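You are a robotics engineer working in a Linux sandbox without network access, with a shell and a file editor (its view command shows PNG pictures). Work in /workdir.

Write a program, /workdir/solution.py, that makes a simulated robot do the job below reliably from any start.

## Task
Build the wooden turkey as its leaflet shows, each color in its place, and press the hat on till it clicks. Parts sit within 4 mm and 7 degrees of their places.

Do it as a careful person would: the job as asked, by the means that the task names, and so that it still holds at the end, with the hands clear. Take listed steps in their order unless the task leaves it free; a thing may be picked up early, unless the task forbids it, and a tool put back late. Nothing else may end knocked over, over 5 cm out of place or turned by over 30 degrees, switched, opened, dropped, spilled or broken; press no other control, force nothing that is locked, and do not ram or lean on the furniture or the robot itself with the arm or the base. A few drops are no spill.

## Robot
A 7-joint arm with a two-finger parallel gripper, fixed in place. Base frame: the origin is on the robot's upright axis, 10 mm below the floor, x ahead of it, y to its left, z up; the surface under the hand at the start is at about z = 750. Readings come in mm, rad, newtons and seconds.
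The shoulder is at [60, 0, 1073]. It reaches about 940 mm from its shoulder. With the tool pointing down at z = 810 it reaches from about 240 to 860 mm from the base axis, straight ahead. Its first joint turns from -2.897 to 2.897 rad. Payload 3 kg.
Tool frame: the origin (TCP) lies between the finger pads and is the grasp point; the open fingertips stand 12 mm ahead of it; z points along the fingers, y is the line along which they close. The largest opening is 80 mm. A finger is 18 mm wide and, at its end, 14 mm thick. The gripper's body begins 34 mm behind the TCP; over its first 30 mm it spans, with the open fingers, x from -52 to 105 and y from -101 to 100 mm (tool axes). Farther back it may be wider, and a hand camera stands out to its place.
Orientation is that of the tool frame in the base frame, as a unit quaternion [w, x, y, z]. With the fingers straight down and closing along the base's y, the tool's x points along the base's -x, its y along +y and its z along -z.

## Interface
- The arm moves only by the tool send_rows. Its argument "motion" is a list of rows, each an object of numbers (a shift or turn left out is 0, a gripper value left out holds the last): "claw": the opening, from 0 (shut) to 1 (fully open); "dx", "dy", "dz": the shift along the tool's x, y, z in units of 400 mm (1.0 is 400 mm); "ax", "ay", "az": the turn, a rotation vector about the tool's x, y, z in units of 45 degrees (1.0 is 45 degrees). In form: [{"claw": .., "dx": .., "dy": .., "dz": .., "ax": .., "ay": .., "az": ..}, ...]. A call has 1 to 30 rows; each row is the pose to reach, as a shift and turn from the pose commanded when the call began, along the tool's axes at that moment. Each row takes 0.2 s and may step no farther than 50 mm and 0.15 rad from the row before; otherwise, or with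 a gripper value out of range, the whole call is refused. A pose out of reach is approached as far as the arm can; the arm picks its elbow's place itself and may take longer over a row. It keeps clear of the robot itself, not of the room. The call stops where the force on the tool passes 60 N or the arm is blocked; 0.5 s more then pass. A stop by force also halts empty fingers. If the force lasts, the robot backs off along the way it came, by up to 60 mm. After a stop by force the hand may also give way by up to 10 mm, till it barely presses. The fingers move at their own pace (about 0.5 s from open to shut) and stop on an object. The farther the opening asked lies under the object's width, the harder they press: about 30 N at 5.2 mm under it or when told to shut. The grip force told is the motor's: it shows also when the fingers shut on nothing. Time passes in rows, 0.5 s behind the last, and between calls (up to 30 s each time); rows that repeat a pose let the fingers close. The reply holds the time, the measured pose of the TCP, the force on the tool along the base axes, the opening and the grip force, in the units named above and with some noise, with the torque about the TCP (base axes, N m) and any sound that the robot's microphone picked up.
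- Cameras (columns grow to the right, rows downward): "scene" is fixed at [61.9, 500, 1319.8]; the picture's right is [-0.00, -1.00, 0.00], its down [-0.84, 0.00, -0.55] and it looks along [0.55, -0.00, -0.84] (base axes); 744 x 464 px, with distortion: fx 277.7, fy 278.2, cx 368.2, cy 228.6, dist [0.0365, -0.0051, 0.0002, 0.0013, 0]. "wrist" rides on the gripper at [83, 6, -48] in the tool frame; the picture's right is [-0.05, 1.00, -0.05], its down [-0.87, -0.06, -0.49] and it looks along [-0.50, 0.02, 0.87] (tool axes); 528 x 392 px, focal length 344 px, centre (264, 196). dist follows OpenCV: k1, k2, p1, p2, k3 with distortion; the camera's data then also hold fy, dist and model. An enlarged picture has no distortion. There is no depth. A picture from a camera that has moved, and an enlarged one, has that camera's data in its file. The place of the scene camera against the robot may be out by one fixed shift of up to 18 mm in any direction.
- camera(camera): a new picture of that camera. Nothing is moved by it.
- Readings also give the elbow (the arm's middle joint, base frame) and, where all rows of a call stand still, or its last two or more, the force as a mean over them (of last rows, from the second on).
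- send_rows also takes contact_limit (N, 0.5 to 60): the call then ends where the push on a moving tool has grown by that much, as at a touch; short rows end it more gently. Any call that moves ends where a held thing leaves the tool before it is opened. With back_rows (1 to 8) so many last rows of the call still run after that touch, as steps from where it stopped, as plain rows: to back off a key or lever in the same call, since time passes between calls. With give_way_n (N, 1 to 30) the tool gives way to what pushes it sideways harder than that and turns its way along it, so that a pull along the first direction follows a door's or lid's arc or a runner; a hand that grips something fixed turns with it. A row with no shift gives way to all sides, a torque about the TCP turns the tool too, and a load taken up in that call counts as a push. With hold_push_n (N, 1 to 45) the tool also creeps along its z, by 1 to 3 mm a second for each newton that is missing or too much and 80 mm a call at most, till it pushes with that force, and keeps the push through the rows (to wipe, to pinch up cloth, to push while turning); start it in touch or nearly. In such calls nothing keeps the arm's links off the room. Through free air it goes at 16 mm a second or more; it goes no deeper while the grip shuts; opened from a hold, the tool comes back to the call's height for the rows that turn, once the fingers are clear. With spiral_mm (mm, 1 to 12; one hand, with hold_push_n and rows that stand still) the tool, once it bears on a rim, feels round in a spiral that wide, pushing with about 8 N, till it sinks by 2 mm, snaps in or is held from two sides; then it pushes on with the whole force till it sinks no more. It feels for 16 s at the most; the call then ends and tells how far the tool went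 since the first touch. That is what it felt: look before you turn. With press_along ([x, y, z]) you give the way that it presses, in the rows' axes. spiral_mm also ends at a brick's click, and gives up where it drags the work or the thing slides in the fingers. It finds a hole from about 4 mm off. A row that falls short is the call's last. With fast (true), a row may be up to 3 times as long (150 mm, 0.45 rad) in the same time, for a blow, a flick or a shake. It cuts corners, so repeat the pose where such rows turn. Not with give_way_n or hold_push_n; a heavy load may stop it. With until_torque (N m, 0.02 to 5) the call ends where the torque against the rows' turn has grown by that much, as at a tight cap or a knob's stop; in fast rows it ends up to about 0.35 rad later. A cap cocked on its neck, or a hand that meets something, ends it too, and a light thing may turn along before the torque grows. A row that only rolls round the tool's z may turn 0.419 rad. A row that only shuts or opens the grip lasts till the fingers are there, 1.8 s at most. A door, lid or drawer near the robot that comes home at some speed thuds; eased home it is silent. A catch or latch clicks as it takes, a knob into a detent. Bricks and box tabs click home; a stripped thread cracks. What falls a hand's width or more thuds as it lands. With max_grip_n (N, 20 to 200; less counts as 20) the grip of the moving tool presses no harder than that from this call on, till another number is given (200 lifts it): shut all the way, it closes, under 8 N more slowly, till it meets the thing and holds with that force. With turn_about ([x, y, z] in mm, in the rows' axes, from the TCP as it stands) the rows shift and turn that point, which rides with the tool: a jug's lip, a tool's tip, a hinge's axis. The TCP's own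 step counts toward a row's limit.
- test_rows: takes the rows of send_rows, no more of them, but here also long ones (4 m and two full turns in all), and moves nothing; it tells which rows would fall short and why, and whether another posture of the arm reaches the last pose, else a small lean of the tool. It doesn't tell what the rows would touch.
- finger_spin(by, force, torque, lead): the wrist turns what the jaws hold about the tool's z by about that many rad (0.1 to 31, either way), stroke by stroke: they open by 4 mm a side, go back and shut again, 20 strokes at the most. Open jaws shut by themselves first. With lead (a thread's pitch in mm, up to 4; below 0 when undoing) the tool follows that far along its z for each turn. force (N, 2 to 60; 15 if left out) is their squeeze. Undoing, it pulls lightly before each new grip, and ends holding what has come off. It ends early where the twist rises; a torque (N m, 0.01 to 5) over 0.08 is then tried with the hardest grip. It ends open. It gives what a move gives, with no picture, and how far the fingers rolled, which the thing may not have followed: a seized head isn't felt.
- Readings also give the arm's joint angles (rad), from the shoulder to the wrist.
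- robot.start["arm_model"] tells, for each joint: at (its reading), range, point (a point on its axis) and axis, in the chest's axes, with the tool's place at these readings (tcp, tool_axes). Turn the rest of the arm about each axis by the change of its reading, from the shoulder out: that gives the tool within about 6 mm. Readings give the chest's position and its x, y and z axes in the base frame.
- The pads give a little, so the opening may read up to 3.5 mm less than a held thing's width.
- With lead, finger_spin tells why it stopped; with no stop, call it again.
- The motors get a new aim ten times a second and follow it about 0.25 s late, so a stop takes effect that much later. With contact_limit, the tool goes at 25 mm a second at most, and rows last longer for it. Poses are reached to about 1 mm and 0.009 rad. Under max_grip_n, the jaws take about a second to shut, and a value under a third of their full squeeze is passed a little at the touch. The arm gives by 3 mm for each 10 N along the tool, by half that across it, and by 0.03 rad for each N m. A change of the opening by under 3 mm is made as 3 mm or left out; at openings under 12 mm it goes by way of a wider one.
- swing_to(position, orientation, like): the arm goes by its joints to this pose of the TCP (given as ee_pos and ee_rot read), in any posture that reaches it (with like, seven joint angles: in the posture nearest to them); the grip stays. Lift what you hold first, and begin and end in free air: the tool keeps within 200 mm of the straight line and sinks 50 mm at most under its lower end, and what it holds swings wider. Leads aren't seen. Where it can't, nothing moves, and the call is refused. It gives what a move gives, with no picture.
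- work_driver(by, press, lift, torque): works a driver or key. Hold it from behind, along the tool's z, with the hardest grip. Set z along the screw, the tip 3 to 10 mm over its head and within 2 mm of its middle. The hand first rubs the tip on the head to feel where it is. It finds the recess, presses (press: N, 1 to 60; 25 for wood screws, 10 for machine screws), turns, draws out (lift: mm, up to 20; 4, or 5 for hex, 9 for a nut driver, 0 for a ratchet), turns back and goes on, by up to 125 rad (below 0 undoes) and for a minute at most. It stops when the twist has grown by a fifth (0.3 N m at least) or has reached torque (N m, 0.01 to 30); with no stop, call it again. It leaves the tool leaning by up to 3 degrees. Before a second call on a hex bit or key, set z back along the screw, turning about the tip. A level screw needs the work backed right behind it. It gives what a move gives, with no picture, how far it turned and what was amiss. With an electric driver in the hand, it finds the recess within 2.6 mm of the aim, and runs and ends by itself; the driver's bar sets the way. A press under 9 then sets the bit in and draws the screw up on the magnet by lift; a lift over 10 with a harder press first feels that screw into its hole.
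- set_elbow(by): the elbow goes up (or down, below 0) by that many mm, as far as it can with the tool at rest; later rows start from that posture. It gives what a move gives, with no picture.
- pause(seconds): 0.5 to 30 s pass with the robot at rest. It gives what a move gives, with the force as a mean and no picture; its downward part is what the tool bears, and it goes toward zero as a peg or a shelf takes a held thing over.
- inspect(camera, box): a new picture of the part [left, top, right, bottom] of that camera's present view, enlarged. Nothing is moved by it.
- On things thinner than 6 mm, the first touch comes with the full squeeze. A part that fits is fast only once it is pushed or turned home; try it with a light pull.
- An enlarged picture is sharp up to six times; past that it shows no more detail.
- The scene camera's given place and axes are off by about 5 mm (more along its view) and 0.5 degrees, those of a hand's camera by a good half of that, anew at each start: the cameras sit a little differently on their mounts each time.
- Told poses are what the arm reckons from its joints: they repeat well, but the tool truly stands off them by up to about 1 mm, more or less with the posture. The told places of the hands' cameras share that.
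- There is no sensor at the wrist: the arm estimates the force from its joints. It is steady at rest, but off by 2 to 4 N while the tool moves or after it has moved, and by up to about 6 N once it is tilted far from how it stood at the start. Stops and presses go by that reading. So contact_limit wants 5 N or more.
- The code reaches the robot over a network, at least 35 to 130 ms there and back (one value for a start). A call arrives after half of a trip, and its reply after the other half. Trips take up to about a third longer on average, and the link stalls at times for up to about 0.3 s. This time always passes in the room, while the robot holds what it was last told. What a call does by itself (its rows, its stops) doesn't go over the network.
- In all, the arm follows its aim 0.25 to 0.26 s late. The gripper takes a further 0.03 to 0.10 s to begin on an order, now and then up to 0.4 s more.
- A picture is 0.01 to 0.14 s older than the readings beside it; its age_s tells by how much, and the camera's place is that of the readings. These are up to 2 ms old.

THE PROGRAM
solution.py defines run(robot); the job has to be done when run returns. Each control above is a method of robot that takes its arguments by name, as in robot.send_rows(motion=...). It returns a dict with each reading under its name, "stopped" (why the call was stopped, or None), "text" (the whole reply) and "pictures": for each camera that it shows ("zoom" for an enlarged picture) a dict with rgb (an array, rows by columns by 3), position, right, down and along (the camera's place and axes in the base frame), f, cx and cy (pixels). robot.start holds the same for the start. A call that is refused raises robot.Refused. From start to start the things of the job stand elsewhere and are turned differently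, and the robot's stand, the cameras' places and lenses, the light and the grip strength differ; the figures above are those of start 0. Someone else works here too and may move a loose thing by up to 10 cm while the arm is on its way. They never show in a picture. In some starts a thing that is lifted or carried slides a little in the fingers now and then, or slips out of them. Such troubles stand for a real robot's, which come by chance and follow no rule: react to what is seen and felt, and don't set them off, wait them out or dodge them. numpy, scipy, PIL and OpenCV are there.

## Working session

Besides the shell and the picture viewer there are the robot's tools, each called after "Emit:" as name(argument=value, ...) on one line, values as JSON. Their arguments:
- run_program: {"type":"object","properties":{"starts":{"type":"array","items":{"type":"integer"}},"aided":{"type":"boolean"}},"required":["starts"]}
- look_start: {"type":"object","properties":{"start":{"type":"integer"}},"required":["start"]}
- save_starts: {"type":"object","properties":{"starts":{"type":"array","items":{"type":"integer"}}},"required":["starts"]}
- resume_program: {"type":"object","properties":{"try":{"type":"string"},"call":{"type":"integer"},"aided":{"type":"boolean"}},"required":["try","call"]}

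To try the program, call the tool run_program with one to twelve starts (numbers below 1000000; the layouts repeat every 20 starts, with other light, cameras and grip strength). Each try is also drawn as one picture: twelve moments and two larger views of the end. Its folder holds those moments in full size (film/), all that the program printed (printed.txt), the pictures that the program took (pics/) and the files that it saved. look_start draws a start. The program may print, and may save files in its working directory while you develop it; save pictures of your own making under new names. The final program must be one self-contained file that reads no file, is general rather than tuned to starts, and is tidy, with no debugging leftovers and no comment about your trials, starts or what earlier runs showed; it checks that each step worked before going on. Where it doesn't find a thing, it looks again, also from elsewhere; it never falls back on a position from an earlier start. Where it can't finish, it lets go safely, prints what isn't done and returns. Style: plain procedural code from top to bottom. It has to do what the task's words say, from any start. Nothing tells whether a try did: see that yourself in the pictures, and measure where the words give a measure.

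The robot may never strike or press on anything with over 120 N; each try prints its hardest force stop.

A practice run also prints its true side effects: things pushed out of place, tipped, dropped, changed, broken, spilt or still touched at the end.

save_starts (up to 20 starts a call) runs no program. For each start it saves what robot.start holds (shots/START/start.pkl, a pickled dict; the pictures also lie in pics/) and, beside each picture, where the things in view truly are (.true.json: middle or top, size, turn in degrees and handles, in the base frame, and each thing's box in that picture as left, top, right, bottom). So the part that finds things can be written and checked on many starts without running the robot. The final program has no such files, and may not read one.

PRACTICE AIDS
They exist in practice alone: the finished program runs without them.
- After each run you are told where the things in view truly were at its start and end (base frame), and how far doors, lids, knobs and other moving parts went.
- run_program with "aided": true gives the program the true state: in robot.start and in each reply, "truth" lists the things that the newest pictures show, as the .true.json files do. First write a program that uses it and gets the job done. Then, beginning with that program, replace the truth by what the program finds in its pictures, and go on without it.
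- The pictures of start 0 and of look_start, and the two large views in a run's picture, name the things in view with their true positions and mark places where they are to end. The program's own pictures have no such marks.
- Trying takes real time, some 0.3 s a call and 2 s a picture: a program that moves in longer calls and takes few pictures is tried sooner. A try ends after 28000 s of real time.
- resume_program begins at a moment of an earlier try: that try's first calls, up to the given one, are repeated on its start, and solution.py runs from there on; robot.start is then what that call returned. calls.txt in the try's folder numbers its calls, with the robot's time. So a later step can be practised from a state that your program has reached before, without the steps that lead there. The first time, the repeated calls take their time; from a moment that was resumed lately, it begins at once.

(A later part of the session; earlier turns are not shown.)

Emit:
run_program(starts=[119,102], aided=true)

```text
start 119: the program ran to its end; ended at 2452 s after 1716 calls; force stops 0; side effects: none; picture: runs/036_start119/film.png
truly, at the start (base frame, mm): turkey body middle [494.0, 421.0, 797.0], turned 114.0 degrees; large red feather middle [239.0, 637.0, 818.0], turned -53.0 degrees; large orange feather middle [291.0, 567.0, 818.0], turned -53.0 degrees; large yellow feather middle [298.0, 733.0, 818.0], turned -53.0 degrees; large red feather middle [400.0, 595.0, 818.0], turned -53.0 degrees; large orange feather middle [349.0, 664.0, 818.0], turned -53.0 degrees; small cream feather middle [597.0, 8.0, 799.0], turned 132.0 degrees; small green feather middle [110.0, 587.0, 799.0], turned -70.0 degrees; small green feather middle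 [642.0, 274.0, 799.0], turned -48.0 degrees; small cream feather middle [740.0, 138.0, 799.0], turned -40.0 degrees; turkey wing middle [573.0, 165.0, 789.0], turned 116.0 degrees; turkey wing middle [701.0, 236.0, 789.0], turned -63.0 degrees; turkey head middle [616.0, 103.0, 769.0], turned -23.0 degrees; white pumpkin middle [649.0, 218.0, 772.0], turned -23.0 degrees; orange pumpkin middle [640.0, 19.0, 772.0], turned 149.0 degrees; turkey hat middle [211.0, 496.0, 768.0], turned 137.0 degrees
truly, at the end (base frame, mm): turkey body middle [416.0, 390.0, 797.0], turned 116.0 degrees; large red feather middle [406.0, 293.0, 852.0], turned 116.0 degrees; large orange feather middle [389.0, 325.0, 879.0], turned -64.0 degrees; large yellow feather middle [369.0, 367.0, 889.0], turned 116.0 degrees; large red feather middle [350.0, 410.0, 879.0], turned -64.0 degrees; large orange feather middle [334.0, 442.0, 852.0], turned -64.0 degrees; small cream feather middle [370.0, 428.0, 852.0], turned 116.0 degrees; small green feather middle [386.0, 398.0, 868.0], turned -64.0 degrees; small green feather middle [404.0, 361.0, 868.0], turned 116.0 degrees; small cream feather middle [419.0, 331.0, 852.0], turned -64.0 degrees; turkey wing middle [394.0, 455.0, 822.0], turned -64.0 degrees; turkey wing middle [454.0, 333.0, 822.0], turned -64.0 degrees; turkey head middle [428.0, 396.0, 875.0], turned 118.0 degrees; white pumpkin middle [649.0, 218.0, 772.0], turned -23.0 degrees; orange pumpkin middle [641.0, 19.0, 772.0], turned 149.0 degrees; turkey hat middle [211.0, 496.0, 768.0], turned 137.0 degrees
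royro cggc wo 0.989
drop large 1
Trouble: the red large slipped out of the fingers
Trouble: the red large is not where it was
Trouble: the yellow large slipped out of the fingers
Trouble: the body is not where it was
Trouble: the body was not found
drop small 1
Trouble: the cream small slipped out of the fingers
drop wing 1
Trouble: the dark wing slipped out of the fingers
Trouble: the dark wing is not where it was
Trouble: the brown head is not where it was
drop head 1
Trouble: the brown head slipped out of the fingers
Trouble: no brown head was found
Trouble: no brown head was found

start 102: the program ran to its end; ended at 2942 s after 1851 calls; force stops 0; side effects: turkey head is still touched; picture: runs/036_start102/film.png
truly, at the start (base frame, mm): turkey body middle [651.0, 110.0, 787.0], turned -164.0 degrees; large red feather middle [466.0, 442.0, 807.0], turned -77.0 degrees; large orange feather middle [485.0, 363.0, 807.0], turned -77.0 degrees; large yellow feather middle [552.0, 504.0, 807.0], turned -77.0 degrees; large red feather middle [589.0, 347.0, 807.0], turned -77.0 degrees; large orange feather middle [570.0, 425.0, 807.0], turned -77.0 degrees; small cream feather middle [752.0, -154.0, 789.0], turned -74.0 degrees; small green feather middle [753.0, -242.0, 789.0], turned 103.0 degrees; small green feather middle [693.0, -88.0, 789.0], turned -69.0 degrees; small cream feather middle [344.0, 467.0, 789.0], turned -75.0 degrees; turkey wing middle [632.0, -145.0, 779.0], turned -78.0 degrees; turkey wing middle [538.0, -290.0, 779.0], turned 99.0 degrees; turkey head middle [636.0, -397.0, 751.0], turned -63.0 degrees; white pumpkin middle [594.0, -254.0, 764.0], turned 115.0 degrees; orange pumpkin middle [368.0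, 318.0, 764.0], turned -21.0 degrees; turkey hat middle [701.0, -257.0, 760.0], turned 56.0 degrees
truly, at the end (base frame, mm): turkey body middle [588.0, 91.0, 787.0], turned -166.0 degrees; large red feather middle [675.0, 65.0, 838.0], turned 14.0 degrees; large orange feather middle [525.0, 28.0, 838.0], turned 14.0 degrees; large yellow feather middle [601.0, 44.0, 873.0], turned -166.0 degrees; large red feather middle [558.0, 35.0, 864.0], turned -166.0 degrees; large orange feather middle [642.0, 56.0, 864.0], turned -166.0 degrees; small green feather middle [575.0, 65.0, 853.0], turned -166.0 degrees; small green feather middle [612.0, 75.0, 853.0], turned 14.0 degrees; small cream feather middle [545.0, 57.0, 838.0], turned -166.0 degrees; turkey wing middle [525.0, 83.0, 810.0], turned 14.0 degrees; turkey head middle [704.0, 22.0, 751.0], turned -98.0 degrees; white pumpkin middle [592.0, -255.0, 764.0], turned 115.0 degrees; orange pumpkin middle [359.0, 320.0, 764.0], turned -11.0 degrees; turkey hat middle [698.0, -258.0, 760.0], turned 56.0 degrees; turkey leaflet middle [898.0, 153.0, 873.0], turned -79.0 degrees; small feather rack middle [630.0, -188.0, 751.0], turned -78.0 degrees
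royro cggc wo 0.92
drop large 2
Trouble: the red large slipped out of the fingers
drop small 2
Trouble: the cream small slipped out of the fingers
Trouble: the cream small is not where it was
drop wing 2
Trouble: the dark wing slipped out of the fingers
Trouble: the dark wing is not where it was
Trouble: the brown head is not where it was
drop head 2
Trouble: the brown head slipped out of the fingers
Trouble: the brown head slipped out of the fingers
Trouble: the fingers missed the brown head
Trouble: the brown head slipped out of the fingers
Trouble: the fingers missed the brown head
Trouble: the fingers missed the brown head
```

```bash
cd /workdir; wc -l dev/src/*.py; cat dev/src/6_work.py
```

```text
   287 dev/src/1_model.py
   305 dev/src/2_fit.py
   240 dev/src/3_arm.py
   347 dev/src/4_find.py
   359 dev/src/5_plan.py
   502 dev/src/6_work.py
  2040 total


# ---------------------------------------------------------------- handling parts

LOOSE, RIDING, FLAT = (3, 3, 0.7, 1.5, 1.5, 4), (1, 1, 1, 2, 2, 2), (4, 4, 0.5, 0.1, 0.1, 2)  # spreads of a fit
RIMS = {"body": 17.5, "holder": 9.5, "peg": 7.0, "head": 5.0}  # a part that stops higher over its seat has missed it
ASIDES = ((2, 0), (-2, 0), (1, 1.8), (-1, -1.8), (-1, 1.8), (1, -1.8))  # where it is then tried


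def place_at(thing, pose):
    thing["pose"] = pose
    if thing["base"]:
        thing["within"] = inverse(thing["base"]["pose"]) @ pose
    known_things()


def follow(thing, pictures, reach, spread, changes=(np.eye(4),)):
    """Fits anew a thing that may have shifted by so much, after one of some changes. False where it is seen to be gone."""
    others, poses = neighbours(thing, thing["pose"]), [thing["pose"] @ change for change in changes]
    if sum(len(outline(thing, picture, 160, blockers(picture, others))[0]) for picture in pictures) < 20:
        return True
    starts = (thing["pose"], search(thing, pictures, poses, reach, 1.4, 1.2, others)[0][1])
    fits = [refine(dict(thing, pose=pose), pictures, spread, others, reaches=(3, 2, 1.2)) for pose in starts]
    pose, share = fits[int(fits[1][1] > fits[0][1] + 0.05)]
    if share > 0.4:
        place_at(thing, pose)
    return share > 0.4


def close_pictures(robot, spot, radius, bearing, ways=((-55, 38), (0, 22), (55, 38))):
    views = [view_pose(spot, bearing + aside, slant, 150 + 1.2 * radius) for aside, slant in ways]
    return look_from(robot, views, ball(spot, radius, 8))


def turkey_pictures(robot, aside):
    return close_pictures(robot, key_of(W["body"]) + (0, 0, 15), 135, heading(W["body"]["pose"][:, 1]) + aside,
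                          ((-60, 36), (0, 40), (60, 36), (180, 22)))


def other_poses(part):
    """Groups of poses that a part seen from afar may have instead."""
    kind, pose, centre = part["kind"], part["pose"], shift(middle_of(part))
    if kind == "head" and lean(pose) > 15:
        pivot = sized(shift(0, 0, BALL))
        level = pose @ pivot @ turn(z=heading(pose[2]))
        return [[level @ turn(y=tip) @ turn(z=roll) @ inverse(pivot) for roll in range(0, 360, 15)] for tip in (-10, 0, 10)]
    propped = [centre @ turn(*way) @ inverse(centre) @ pose for way in lathe(((14, 0), (28, 0)), 10)]
    groups = [propped] + [[resting(kind, turned, key_of(part)) for turned in turns] for turns in ways_to_rest(kind)]
    if kind in BLADES and lean(pose) > 15:  # it may be end for end
        groups.append([other @ sized(shift(0, 0, BLADES[kind][-1][1] + TAB + 10)) @ turn(y=180) for other in (pose, *propped)])
    return groups


def examine(robot, part):
    """Finds from near just how a loose part stands or lies."""
    pictures = close_pictures(robot, middle_of(part), shape(part["kind"])["radius"] + 15, heading(middle_of(part)))
    others, fits = neighbours(part, part["pose"]), []
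    for poses in [[part["pose"]]] + other_poses(part):
        merit, pose = settle(part, search(part, pictures, poses, 8, 2, 1.5, others)[0][1], pictures)
        fits.append((merit + 0.03 * (lean(pose) < 5), pose))
    merit, pose = max(fits, key=lambda fit: fit[0])
    if merit < 0.3:
        raise RuntimeError(f"the {name_of(part)} is not where it was")
    place_at(part, pose)
    for holder in of_kind("holder"):
        if 20 < distance(holder["pose"], pose) < 120:
            follow(holder, pictures, 4, FLAT)


def fetch(robot, plan):
    """Takes hold of a part and lifts it out of where it is."""
    part, width, (joints, way) = plan["part"], plan["width"], plan["take"]
    W["failed"].append(tool_on(part, plan["grasp"]))  # till it has worked
    set_grip(robot, width + SLACK + sway(part))
    travel(robot, tool_on(part, plan["grasp"]) @ shift(0, 0, -HOVER), joints)
    W["retreat"] = W["aim"]
    for back in (32, 0):
        if not follow(part, [look(robot, corners_of(part))], 4, FLAT if lean(part["pose"]) > 89 else LOOSE):
            raise RuntimeError(f"the {name_of(part)} is not under the hand")
        goal = tool_on(part, plan["grasp"]) @ shift(0, 0, -back)
        if not try_move(robot, goal, 2.5 + back / 3, contact_limit=9):
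            if distance(W["tool"], goal) > 3.5:
                raise RuntimeError(f"something is in the way to the {name_of(part)}")
            move(robot, shift(0, 0, 0.8) @ W["tool"])
    off = apply(inverse(W["tool"]), W["aim"][:3, 3]) * (1, 0, 1)
    set_grip(robot, 0, 28 if part["kind"] == "pumpkin" else 70)
    if not max(1.5, width - 4.5) < W["opening"] < width + 3:
        raise RuntimeError(f"the fingers missed the {name_of(part)}")
    W.update({"held": part, "in hand": shift(off) @ inverse(W["aim"]) @ squared(part),
              "retreat": shift(way) @ W["aim"], "unsure": False, "misses": 0})
    part["base"] = part["seat"] = None
    move(robot, shift(unit(way) * SLOT_DEPTH) @ W["aim"], 3, contact_limit=20)
    move(robot, W["retreat"], 15)
    W["failed"].pop()
    check_hold(look(robot, room_of(part, 8)), -0.03)


def drag(robot, part):
    """Draws a part that can't be taken where it lies into the open, under a light press of the fingertips."""
    plan = None if part["base"] or part["kind"] in (*BLADES, "head") and lean(part["pose"]) < 15 else best_drag(part)
    if not plan:
        raise RuntimeError(f"no way was found to bring the {name_of(part)} to its place")
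    tool, way = plan
    W["failed"].append(tool)  # another touch is tried if this one leaves it where it is
    set_grip(robot, 0)
    travel(robot, shift(0, 0, HOVER) @ tool)
    W["retreat"] = W["aim"]
    move(robot, shift(0, 0, 6) @ tool, 5, contact_limit=9)
    try_move(robot, shift(0, 0, -4) @ tool, 0.7, contact_limit=6)
    pressed = shift(0, 0, W["tool"][2, 3] - tool[2, 3] - 1.5) @ tool
    try_move(robot, pressed, 1)
    try_move(robot, shift(way) @ pressed, 5.6, contact_limit=14)
    place_at(part, shift((W["tool"] - tool)[:3, 3] * (1, 1, 0)) @ part["pose"])
    W["retreat"] = shift(0, 0, HOVER) @ W["aim"]
    move(robot, W["retreat"], 8)
    W["retreat"] = None
    set_grip(robot, 80)


def slip_turns():
    """How a part may have turned between the fingers, in the tool's frame."""
    rocks = (0,) if W["opening"] < 7 else (-12, 0, 12)
    return [turn(x=rock) @ turn(y=a) for a in range(-20, 21, 4) for rock in rocks]


def check_hold(picture, margin=0.06):
    """Sees how the held part sits between the fingers; it may have slid or turned there."""
    part, tool, picture = W["held"], W["tool"], dict(picture, load=[])
    others = neighbours(part, part["pose"])
    spread = (0.7, 0.3, 0.7, 0.7, 2, 0.7) if W["opening"] < 7 else (1, 0.5, 1, 2, 2, 2)
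    sinking = -unit(tool[2, :3] * (1, 0, 1))
    slips = [tool @ turned @ W["in hand"] for turned in slip_turns()]
    slips += [tool @ shift(way * far) @ W["in hand"] for way in (sinking, -W["in hand"][:3, 2] * (1, 0, 1))
              for far in range(-6, 25, 3)]
    if part["kind"] == "head":
        slips += [part["pose"] @ turn(z=a) for a in range(-24, 25, 6)]
    starts = [part["pose"]] + [pose for _, pose in search(part, [picture], slips, probe=1.5, others=others)[:2]]
    fits = [refine(dict(part, pose=pose), [picture], spread, others, tool) for pose in starts]
    pose, share = max(fits, key=lambda fit: fit[1] + 0.08 * (fit is fits[0]))
    if share > max(0.6, refine(part, [picture], (0.01,) * 6, others, reaches=(1.2,))[1] + margin):
        W["unsure"] |= np.linalg.norm(corners_of(part) - corners_of(dict(part, pose=pose)), axis=1).max() > 2.5
        part["pose"], W["in hand"] = pose, inverse(tool) @ pose


def side_view(part, picture):
    """The pose in which the fixed camera seems to show the held part, or None."""
    tool, ahead = picture["tool"], unit(middle_of(part) - eye(picture)[:3, 3])
    slips = [shift(ahead * depth) @ tool @ turned @ W["in hand"] for depth in (-16, 0, 16) for turned in slip_turns()]
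    pose, share = max((refine(dict(part, pose=pose), [picture], (9, 9, 9, 2, 5, 2), frame=tool)
                       for _, pose in search(part, [picture], slips, 42, 2)[:4]), key=lambda fit: fit[1])
    return pose if share > 0.4 else None


def fit_hold(part, sights):
    """The part's pose in the hand that agrees best with all its (picture, seeming pose)."""
    values, held = np.zeros(12), W["in hand"]
    matches = [(found, pose) for picture, pose in sights for found in match(dict(part, pose=pose), [picture], 1.5, ())]

    def errors_of(v):
        return np.concatenate([misfit([found], found[0]["tool"] @ nudge(v) @ held @ inverse(pose), W["mount"], nudge(v[6:]))
                               for found, pose in matches])

    loose = 1 if W["opening"] < 7 else 8
    for width in (40, 12, 4, 2):
        values = solve(errors_of, values, (15, loose / 2, 15, loose, 15, loose, 14, 14, 14, 0.5, 0.5, 0.5),
                       np.concatenate([found[4] for found, _ in matches]), width)
    return nudge(values) @ held


def measure_hold(robot):
    """Shows the held part to the fixed camera too, since one view can't tell a slide from a turn.
    Two poses of the hand tell the part's place in it from the error in that camera's place."""
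    part, sights = W["held"], []
    W.update(retreat=None, unsure=False)
    for tool in showing_poses():
        travel(robot, tool)
        near, W["unsure"] = dict(look(robot, room_of(part, 12)), load=[]), False
        check_hold(near)
        far = dict(look(robot, room_of(part, 40), "scene"), load=[])
        sights += [(near, part["pose"]), (far, side_view(part, far))]
    if sights and not W["unsure"] and all(pose is not None for _, pose in sights):
        W["in hand"] = fit_hold(part, sights)
        part["pose"] = W["tool"] @ W["in hand"]


def check_base(robot, base, pictures):
    """Sees the held part and what it is to go on in one picture, so that the camera's errors cancel.
    The picture joins the given ones, which were taken since the last touch. Tells whether all is in its place."""
    seen = base if not base or base["kind"] == "holder" else W["body"]
    points = [corners_of(thing) for thing in (W["held"], base) if thing and thing is not W["body"]]
    pictures.append(look(robot, np.vstack(points + [ball(key_of(W["body"]), 65, 8)] * (seen is W["body"]))))
    check_hold(pictures[-1])
    if seen and not follow(seen, pictures, 8, FLAT if seen is W["body"] else (0.4,) * 6):
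        return False
    return not base or base["kind"] != "head" or follow(base, pictures, 3, RIDING)


def press(robot, out, force, rest):
    """Presses the held part toward its seat, and eases off again to the force that was felt at rest."""
    if force > 45:
        try_move(robot, shift(-out * force / 2.5) @ W["aim"], 1, contact_limit=force)
    else:
        along = (-out @ W["aim"][:3, :3]).tolist()
        note(robot.send_rows(motion=[{"dz": 0.0}] * 15, hold_push_n=force, press_along=along))
    for _ in range(6):
        push = W["force"] @ out - rest
        if push < 3:
            break
        try_move(robot, shift(out * 0.35 * push) @ W["aim"], 2)
    W["aim"] = W["tool"]


def goal_of(plan):
    return pose_at(plan["base"], plan["within"])


def to_go(plan):
    return goal_of(plan)[:3, 3] - plan["part"]["pose"][:3, 3]


def over(plan, way):
    return shift(way) @ goal_of(plan) @ inverse(W["in hand"])


def line_up(robot, plan, out, pictures):
    """Brings the held part just over its seat, by sight. Tells whether all is ready to set it in."""
    for _ in range(3):
        if not try_move(robot, over(plan, out * NEAR), 5, contact_limit=9):
            return False
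        if not check_base(robot, plan["base"], pictures):
            return False
        if W["unsure"] or np.linalg.norm(to_go(plan) + out * NEAR) < 2:
            break
    return not W["unsure"]


def lower(robot, plan, out, seat, height):
    """Lowers the tool from a height toward a pose, till the part bears. Returns how far that is from home."""
    if try_move(robot, shift(out * height) @ seat, 2, contact_limit=7):
        try_move(robot, shift(-out) @ seat, 1.2, contact_limit=7)
    return -to_go(plan) @ out


def set_in(robot, plan, out):
    """Sets the held part into its seat, and feels for that where it is upright. Tells whether it is home."""
    base, rest, W["clicked"] = plan["base"], W["force"] @ out, False
    across = goal_of(plan)[:3, 1::-1]
    seat = shift(to_go(plan) + W["tool"][:3, 3] - W["aim"][:3, 3]) @ W["aim"]
    if W["misses"] > 1:
        seat = shift(across @ ASIDES[(W["misses"] - 2) % len(ASIDES)]) @ seat
    short = lower(robot, plan, out, seat, NEAR - 5)
    if not base:
        return short < 12
    rim = RIMS[base["kind"]]
    for aside in ASIDES:
        if rim < short < rim + 8 and out[2] > 0.95:
            try_move(robot, shift(out * 4) @ W["aim"], 2)
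            short = lower(robot, plan, out, shift(across @ aside) @ seat, short + 4)
    if 2 < short < rim:
        try_move(robot, shift(-out * short) @ W["aim"], 1.2, contact_limit=11)
    if base["kind"] == "head":
        for force in (44, 56):
            if not W["clicked"] and -to_go(plan) @ out < 4.5:
                press(robot, out, force, rest)
        return W["clicked"]
    if base is W["body"] and -to_go(plan) @ out < 3.5:
        check_base(robot, base, [])
    return -to_go(plan) @ out < 3.5 and np.linalg.norm(to_go(plan)) < 7


def put(robot, plan):
    """Brings the held part to a place, sets it in and lets it go. Keeps hold of it where that fails."""
    part, base, (joints, way), pictures = W["held"], plan["base"], plan["leave"], []
    out, W["retreat"] = unit(way), None
    travel(robot, raised(over(plan, way), over(plan, way)[2, 3] + ABOVE), joints)
    if not check_base(robot, base, pictures):
        raise RuntimeError(f"the {name_of(base)} is not where it was")
    if W["unsure"]:
        return
    W["retreat"] = W["aim"]
    move(robot, over(plan, way), 5, contact_limit=12)
    W["retreat"] = W["aim"]
    if line_up(robot, plan, out, pictures) and set_in(robot, plan, out):
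        if base and base["kind"] != "holder":
            part.update(base=base, seat=(base, plan["within"]))
        place_at(part, goal_of(plan))
        if base and base["kind"] == "head":  # the two are one piece from now on
            W.update({"hat is on": True, "shapes": {}, "things": [t for t in W["things"] if t is not part]})
        let_go(robot, plan["width"])
    else:
        W.update(unsure=True, misses=W["misses"] + 1)
        back = max(np.linalg.norm(way), NEAR + 12) + to_go(plan) @ out
        try_move(robot, shift(out * back) @ W["aim"], 3, contact_limit=20)


def let_go(robot, width):
    W.update(held=None, retreat=W["aim"] @ shift(0, 0, -HOVER))
    set_grip(robot, width + SLACK)
    if not try_move(robot, W["retreat"], 4, contact_limit=12):
        move(robot, W["retreat"], 4, contact_limit=12)
    W["retreat"] = None


def put_aside(robot):
    part = W["held"]
    for places in waiting_places(part):
        plan = best_move(part, places, surroundings(part), {})
        if plan:
            return put(robot, plan)
    raise RuntimeError(f"there is no room to put the {name_of(part)} down")


# ---------------------------------------------------------------- the job

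def is_home(part):
    """Whether a part sits as it should in the seat that it was put in."""
    if not part["base"] or part["pose"] is None:
        return False
    off = shift(0, 0, -15) @ inverse(part["seat"][1]) @ part["within"] @ shift(0, 0, 15)
    return np.linalg.norm(off[:3, 3]) < 2.7 and lean(off) < 6


def sits_in(part, place):
    return is_home(part) and part["base"] is place[2] and distance(part["seat"][1], place[3]) < 1


def open_places(places):
    return [place for place in places if not any(sits_in(part, place) for part in W["parts"])]


def next_move(parts, place):
    """The best move for any of some parts toward a place, or None."""
    for direct in (True, False):
        plans = [plan for plan in (plan_for(part, *place[2:], direct) for part in parts) if plan]
        best = min(plans, key=lambda plan: plan["cost"], default=None)
        if best and best["cost"] < EASY:
            break
    return best


def advance(robot, place):
    """Moves a part to a place, or to where it can be taken better."""
    if W["held"]:
        if W["unsure"]:
            measure_hold(robot)
        plan = (W["held"]["kind"], W["held"]["colour"]) == place[:2] and W["misses"] < 6 and next_move([W["held"]], place)
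        return put(robot, plan) if plan else put_aside(robot)
    parts = [part for part in of_kind(place[0]) if part["colour"] == place[1] and not is_home(part)]
    parts = [part for part in parts if part["base"]] or parts
    if not parts:
        raise RuntimeError(f"no {place[1]} {place[0]} was found")
    plan = len(parts) > 1 and next_move(parts, place)
    part = plan["part"] if plan else parts[0]
    if not part["base"]:
        examine(robot, part)
    plan = next_move([part], place)
    if not plan:
        return drag(robot, part)
    stand = plan["base"]
    if stand and stand["kind"] == "holder":
        if not follow(stand, close_pictures(robot, middle_of(stand), 35, heading(middle_of(stand))), 8, FLAT):
            raise RuntimeError("a holder is not where it was")
    fetch(robot, plan)
    if not W["unsure"]:
        put(robot, plan)


def check_turkey(robot):
    """Looks the turkey over, twice where something seems amiss, and notes how each part sits on it."""
    pictures, mounted = [], [thing for thing in W["things"] if thing["seat"]]
    play = [shift(0, 0, z + 11) @ turn(x=a, y=b) @ shift(0, 0, -11)
            for z in range(0, 21, 4) for a in ((0,) if z else (0, -2.3, 2.3)) for b in (0, -3, 3)]
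    for aside in (0, 28):
        pictures += turkey_pictures(robot, aside)
        if not follow(W["body"], pictures, 10, FLAT):
            raise RuntimeError("the body is not where it was")
        for part in mounted:
            part["base"], part["within"] = part["seat"]
        for part in mounted:
            known_things()
            if part["pose"] is None or not follow(part, pictures, 3, (2.5, 2.5, 2, 3, 3, 3), play):
                part["pose"] = part["base"] = None
        if all(is_home(part) for part in mounted):
            break
    for part in mounted:
        part["seat"] = part["seat"] if part["base"] else None


def find_body_again(robot):
    """Measures the body from its rough pose, in which front and back may be mixed up."""
    body, pictures, centre = W["body"], turkey_pictures(robot, 0), shift(key_of(W["body"]))
    fits = []
    for half_turn in (0, 180):
        poses = [centre @ turn(z=half_turn + a) @ inverse(centre) @ body["pose"] for a in range(-12, 13, 3)]
        others = neighbours(body, poses[4])
        for _, pose in search(body, pictures, poses, 16, 1.5, 1.2, others)[:2]:
            fits.append(refine(dict(body, pose=pose), pictures, FLAT, neighbours(body, pose), reaches=(3, 2, 1.2)))
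    pose, share = max(fits, key=lambda fit: fit[1])
    if share < 0.45:
        raise RuntimeError("the body is not where it was thought to be")
    place_at(body, pose)


def shove(robot, tool, way, length, opening, force):
    """Pushes along the ground with the fingers, from a pose where they touch. Returns how far they got."""
    set_grip(robot, opening)
    travel(robot, shift(way * -12 + (0, 0, HOVER)) @ tool)
    W["retreat"] = W["aim"]
    move(robot, shift(way * -12) @ tool, 5, contact_limit=10)
    try_move(robot, shift(way * length) @ tool, 5.6, contact_limit=force)
    gone, W["retreat"] = way @ (W["aim"] - tool)[:3, 3], shift(way * -12 + (0, 0, HOVER)) @ W["aim"]
    move(robot, shift(way * -12) @ W["aim"])
    move(robot, W["retreat"], 15)
    W["retreat"] = None
    return gone


def bring_near(robot, steps):
    """Shifts the body where the hand would not get to all its places."""
    for _ in range(4):
        push = best_push(steps)
        if not push:
            break
        length, tool, way = push
        place_at(W["body"], shift(way * shove(robot, tool, way, length, 36, 25)) @ W["body"]["pose"])
        find_body_again(robot)


def build(robot, steps):
    due = []
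    if not W["held"]:
        bring_near(robot, steps)
    for step in steps:
        due += step
        for _ in range(10 + 3 * len(step)):
            if not open_places(due):
                break
            advance(robot, open_places(due)[0])
            if not open_places(due):
                check_turkey(robot)
        if open_places(due):
            raise RuntimeError("a part does not stay in its place")


def back_off(robot):
    """Gets the hand clear after some trouble."""
    note(robot.pause(seconds=1.0))
    if not W["held"] and W["reply"]["grasp_force"] > 5:
        set_grip(robot, max(13, W["opening"] + 7))
    if W["retreat"] is not None:
        try_move(robot, W["retreat"], 4, contact_limit=25)
    W.update(retreat=None, unsure=True)


def look_again(robot, offset):
    """Goes over the whole table for what has moved or fallen."""
    pictures = survey(robot, offset)
    for thing in of_kind("body") + of_kind("rack") + of_kind(*KIT):
        if thing is not W["held"] and not thing["base"]:
            place_at(thing, confirmed_pose(thing, pictures))
    if W["body"]["pose"] is None and not find(W["body"], pictures):
        raise RuntimeError("the body was not found")
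    find_body_again(robot)
    if len(of_kind("rack")) < 2:
        find_racks(pictures)
    check_turkey(robot)
    for part in W["parts"]:
        if part["pose"] is None:
            find(part, pictures)


def give_up(robot, steps, troubles):
    """Puts down what is held and tells what is not done."""
    for _ in range(5):
        with contextlib.suppress(*troubles):
            back_off(robot)
            if W["held"]:
                measure_hold(robot)
                put_aside(robot)
        if not W["held"]:
            break
    left = [f"{colour} {kind}" for kind, colour, _, _ in open_places(sum(steps, []))]
    print("Not done:", ", ".join(left) or ("the last check" if steps else "the whole turkey"))


def run(robot):
    wake(robot)
    steps, troubles = [], (RuntimeError, ValueError, robot.Refused)
    for attempt in range(16):
        try:
            if attempt:
                back_off(robot)
            if steps:
                look_again(robot, (0, 7, -7)[attempt % 3])
            else:
                steps = leaflet_steps(take_stock(robot))
            build(robot, steps)
            print("The turkey is built.")
            return
        except troubles as trouble:
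            print("Trouble:", trouble)
    give_up(robot, steps, troubles)
```

```bash
cd /workdir; cat dev/dbg.py; cat dev/drop.py; cat dev/fdrag.py; cat dev/lg.sh; cat dev/build.sh
```

```text
# ======== dev wrapper
import pickle,time,traceback,copy,sys
np.set_printoptions(precision=2,suppress=True,linewidth=200)
LOG=open('log.txt','w');RECF=open('rec.pkl','wb');NP=[0];TROUBLES=[0];MAXT=20
def L(*a): print(f"[{W.get('reply',{}).get('time',0):.0f}|{time.process_time():.0f}]",*a,file=LOG,flush=True)
def snap(): return dict(W,shapes={},lenses=None,clutter=None,reply=None)
def dpose(a,b):
    d=inverse(a)@b;return np.r_[d[:3,3],np.degrees(rotation_vector(d))].round(1)
def wrap(name):
    def deco(g):
        f=globals()[name];globals()[name]=lambda *a,**k:g(f,*a,**k)
    return deco
TRUTH=[None]
@wrap('look')
def _(f,robot,*a,**k):
    p=f(robot,*a,**k);p['n']=NP[0];NP[0]+=1
    pickle.dump((dict(p,maps={},rgb=cv2.imencode('.jpg',p['rgb'],[1,97,cv2.IMWRITE_JPEG_SAMPLING_FACTOR,cv2.IMWRITE_JPEG_SAMPLING_FACTOR_444])[1]),snap(),TRUTH[0],[x.name for x in traceback.extract_stack() if x.name not in('_','<lambda>')][-4:]),RECF);RECF.flush();return p
@wrap('note')
def _(f,reply,target=None):
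    a=f(reply,target)
    extra={k:v for k,v in reply.items() if k not in KEYS0 and not k.startswith('stopped')}
    if target is not None and (reply['stopped'] or np.linalg.norm(W['force'])>6 or distance(target,W['tool'])>1.3) or extra and reply['time']>0:
        L('   mv',None if target is None else (W['tool'][:3,3]-target[:3,3]).round(1),'F',W['force'],reply['stopped'] and reply['stopped'][:70],extra or '')
    return a
KEYS0={'time',"joints allow a turn about the tool's z of",'ee_pos','ee_rot','wrist_force','ft_torque','gripper_width','grasp_force','joint angles','elbow','chest position','chest axes','stopped','text','pictures','truth','mean force','mean_force'}
@wrap('find')
def _(f,t,P):
    r=f(t,P);L('find',t['kind'],t['colour'],round(t['merit'],2),r and (middle_of(t).round(),round(lean(t['pose']))));return r
SH=[]
@wrap('refine')
def _(f,*a,**k):
    r=f(*a,**k);SH.append(round(float(r[1]),2));return r
@wrap('follow')
def _(f,t,P,*a):
    p0=t['pose'];SH.clear();r=f(t,P,*a);(t['kind']!='holder' or len(P)<3) and L('  follow',name_of(t),[p['n'] for p in P],SH,dpose(p0,t['pose']),'' if r else 'NO');return r
@wrap('check_hold')
def _(f,p,*a):
    p0=W['held']['pose'];SH.clear();r=f(p,*a);L('  hold',p['n'],SH,dpose(p0,W['held']['pose']),'w',W['opening'],'UNSURE'*int(W['unsure']));return r
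def terr():
    h=W['held']
    if not TRUTH[0] or not h: return ''
    t=min(TRUTH[0],key=lambda t:np.linalg.norm(t['centre']-middle_of(h)))
    return f"true-est {((t['centre']-middle_of(h))@W['tool'][:3,:3]).round(1)} tilt {t['tilt']} {lean(h['pose']):.1f}"
@wrap('measure_hold')
def _(f,robot):
    p0=W['in hand'];f(robot);L('MEASURE',NP[0]-1,SH[-3:],dpose(np.eye(4),W['in hand']@inverse(p0)),terr(),'UNSURE'*int(W['unsure']))
@wrap('set_in')
def _(f,robot,plan,out):
    e=terr();r=f(robot,plan,out);L('  set_in',r,(-to_go(plan)@goal_of(plan)[:3,:3]).round(1),e);return r
@wrap('lower')
def _(f,*a):
    r=f(*a);r>2 and L('  lower short',round(r,1));return r
@wrap('examine')
def _(f,robot,t):
    p0=t['pose'];ME.clear();f(robot,t);L('EXAMINE',name_of(t),NP[0]-1,ME,dpose(p0,t['pose']),'at',middle_of(t).round(1),'lean',round(lean(t['pose']),1))
@wrap('fetch')
def _(f,robot,m):
    T=tool_on(m['part'],m['grasp']);L('FETCH call',CALLS[0],name_of(m['part']),'cost',round(m['cost'],1),'w',round(m['width'],1),'tilt',round(180-lean(T)),'to',m['base'] and m['base']['kind']);f(robot,m)
@wrap('put')
def _(f,robot,m):
    save();L('PUT call',CALLS[0],name_of(m['part']),'cost',round(m['cost'],1),'to',m['base'] and m['base']['kind']);f(robot,m)
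@wrap('advance')
def _(f,*a):
    save();L('ADV call',CALLS[0]);f(*a)
@wrap('best_push')
def _(f,steps):
    r=f(steps);L('PUSHBODY',r and r[0]);return r
@wrap('find_body_again')
def _(f,robot):
    p0=W['body']['pose'];SH.clear();f(robot);L('BODY',NP[0]-1,SH,dpose(p0,W['body']['pose']))
@wrap('settle')
def _(f,*a):
    r=f(*a);ME.append(round(float(r[0]),2));return r
ME=[]
@wrap('let_go')
def _(f,robot,*a):
    L('  release F',W['force']);f(robot,*a)
@wrap('take_stock')
def _(f,robot):
    if 'ans' not in W: W['ans']=f(robot)
    print(' '.join(''.join(c[0] for c in v) for v in W['ans'].values()),round(W['scale'],3));pickle.dump(dict(W,shapes={}),open('w0.pkl','wb'));return W['ans']
def save(): pickle.dump(dict(W,shapes={},lenses={k:dict(v,rgb=v['rgb'].shape) for k,v in W['lenses'].items()},reply=None),open(f'w_{CALLS[0]}.pkl','wb'))
class Stop(BaseException): pass
_print=print
def print(*a,**k):
    _print(*a,**k)
    if a and isinstance(a[0],str) and a[0]=='Trouble:':
        L('TROUBLE call',CALLS[0],a[1],W['opening'],[x.name+':'+str(x.lineno) for x in traceback.extract_tb(sys.exc_info()[2]) if x.name not in('_','<lambda>')]);TROUBLES[0]+=1
        if TROUBLES[0]>=MAXT: raise Stop()
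CALLS=[0]
@wrap('run')
def _(f,robot0):
    class R:
        start=robot0.start;Refused=robot0.Refused
        def __getattr__(s,k):
            g=getattr(robot0,k)
            def h(**kw):
                CALLS[0]+=1
                try: r=g(**kw)
                except robot0.Refused as e: CALLS[0]-=1;L('REFUSED',k,str(e)[:200],kw.get('position'),kw.get('like'));raise
                if k=='inspect': TRUTH[0]=r.get('truth')
                if 'hold_push_n' in kw: L('  PUSH',kw['hold_push_n'],' | '.join(l for l in r['text'].split('\n') if not l.startswith(('joint','chest','elbow','ee_rot','time'))))
                return r
            return h
    try: f(R())
    except Stop: pass
    except Exception: print(traceback.format_exc()[-700:])
    L('END')

RESUME=None
@wrap('wake')
def _(f,robot):
    if not RESUME: return f(robot)
    W.clear();W.update(pickle.load(open(f'/workdir/runs/{RESUME[0]}/w_{RESUME[1]}.pkl','rb')));[v.update(rgb=np.zeros(v['rgb'],np.uint8)) for v in W['lenses'].values()];CALLS[0]=RESUME[1];W['reply']={};note(robot.pause(seconds=.5))
@wrap('calibrate')
def _(f,*a):
    r=f(*a);L('CAL',round(float(r),2));return r
@wrap('best_drag')
def _(f,part):
    r=f(part);L('DRAG call',CALLS[0],name_of(part),r and (r[0][:3,3].round(),round(180-lean(r[0])),r[1].round()));return r

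MAXT=14;DROPPED=set()
def drop(robot,where):
    mode=mode_of(robot)
    k=W['held']['kind']
    if where==mode and k not in DROPPED and k in KINDS:
        DROPPED.add(k);L('DROP',k);_print('drop',k,mode);robot.send_rows(motion=[{'claw':(W['opening']+8)/80}]*2);note(robot.send_rows(motion=[{'claw':0.}]*2))
@wrap('fetch')
def _(f,robot,m):
    f(robot,m);drop(robot,0)
@wrap('line_up')
def _(f,robot,m,*a):
    if m['base'] and m['base']['kind']!='holder': drop(robot,1)
    return f(robot,m,*a)
MODE=0;KINDS=KIT
@wrap('swing')
def _(f,robot,goal,joints,*a):
    if W['held'] and W['held']['kind'] not in DROPPED and mode_of(robot)==2:
        b=W['joints']*.55+joints*.45;f(robot,arm_at(b)[0],b);drop(robot,2)
    return f(robot,goal,joints,*a)
def mode_of(robot): return MODE or (1 if W['bearing']>30 else 2)
MODE=None
DRAGGED=set();MODE=0;MAXT=12
@wrap('next_move')
def _(f,parts,place):
    p=parts[0]
    if len(parts)==1 and not W['held'] and lean(p['pose'])>60 and p['kind'] not in DRAGGED: DRAGGED.add(p['kind']);return None
    return f(parts,place)
#!/bin/bash
# lg.sh run [from to]  (sim seconds)
awk -v a=${2:-0} -v b=${3:-99999} '{t=substr($1,2)+0; if(t>=a&&t<=b)print}' /workdir/runs/$1/log.txt | sed -E "s/\{\"joints allow[^]]*\]\}//; s/  +/ /g; s/\[ /[/g; s/ \]/]/g" | cut -c1-${4:-260}
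#!/bin/bash
# build.sh [extra dev file appended]
cd /workdir
cat dev/src/*.py > dev/lib.py
cat dev/lib.py $1 > solution.py
```

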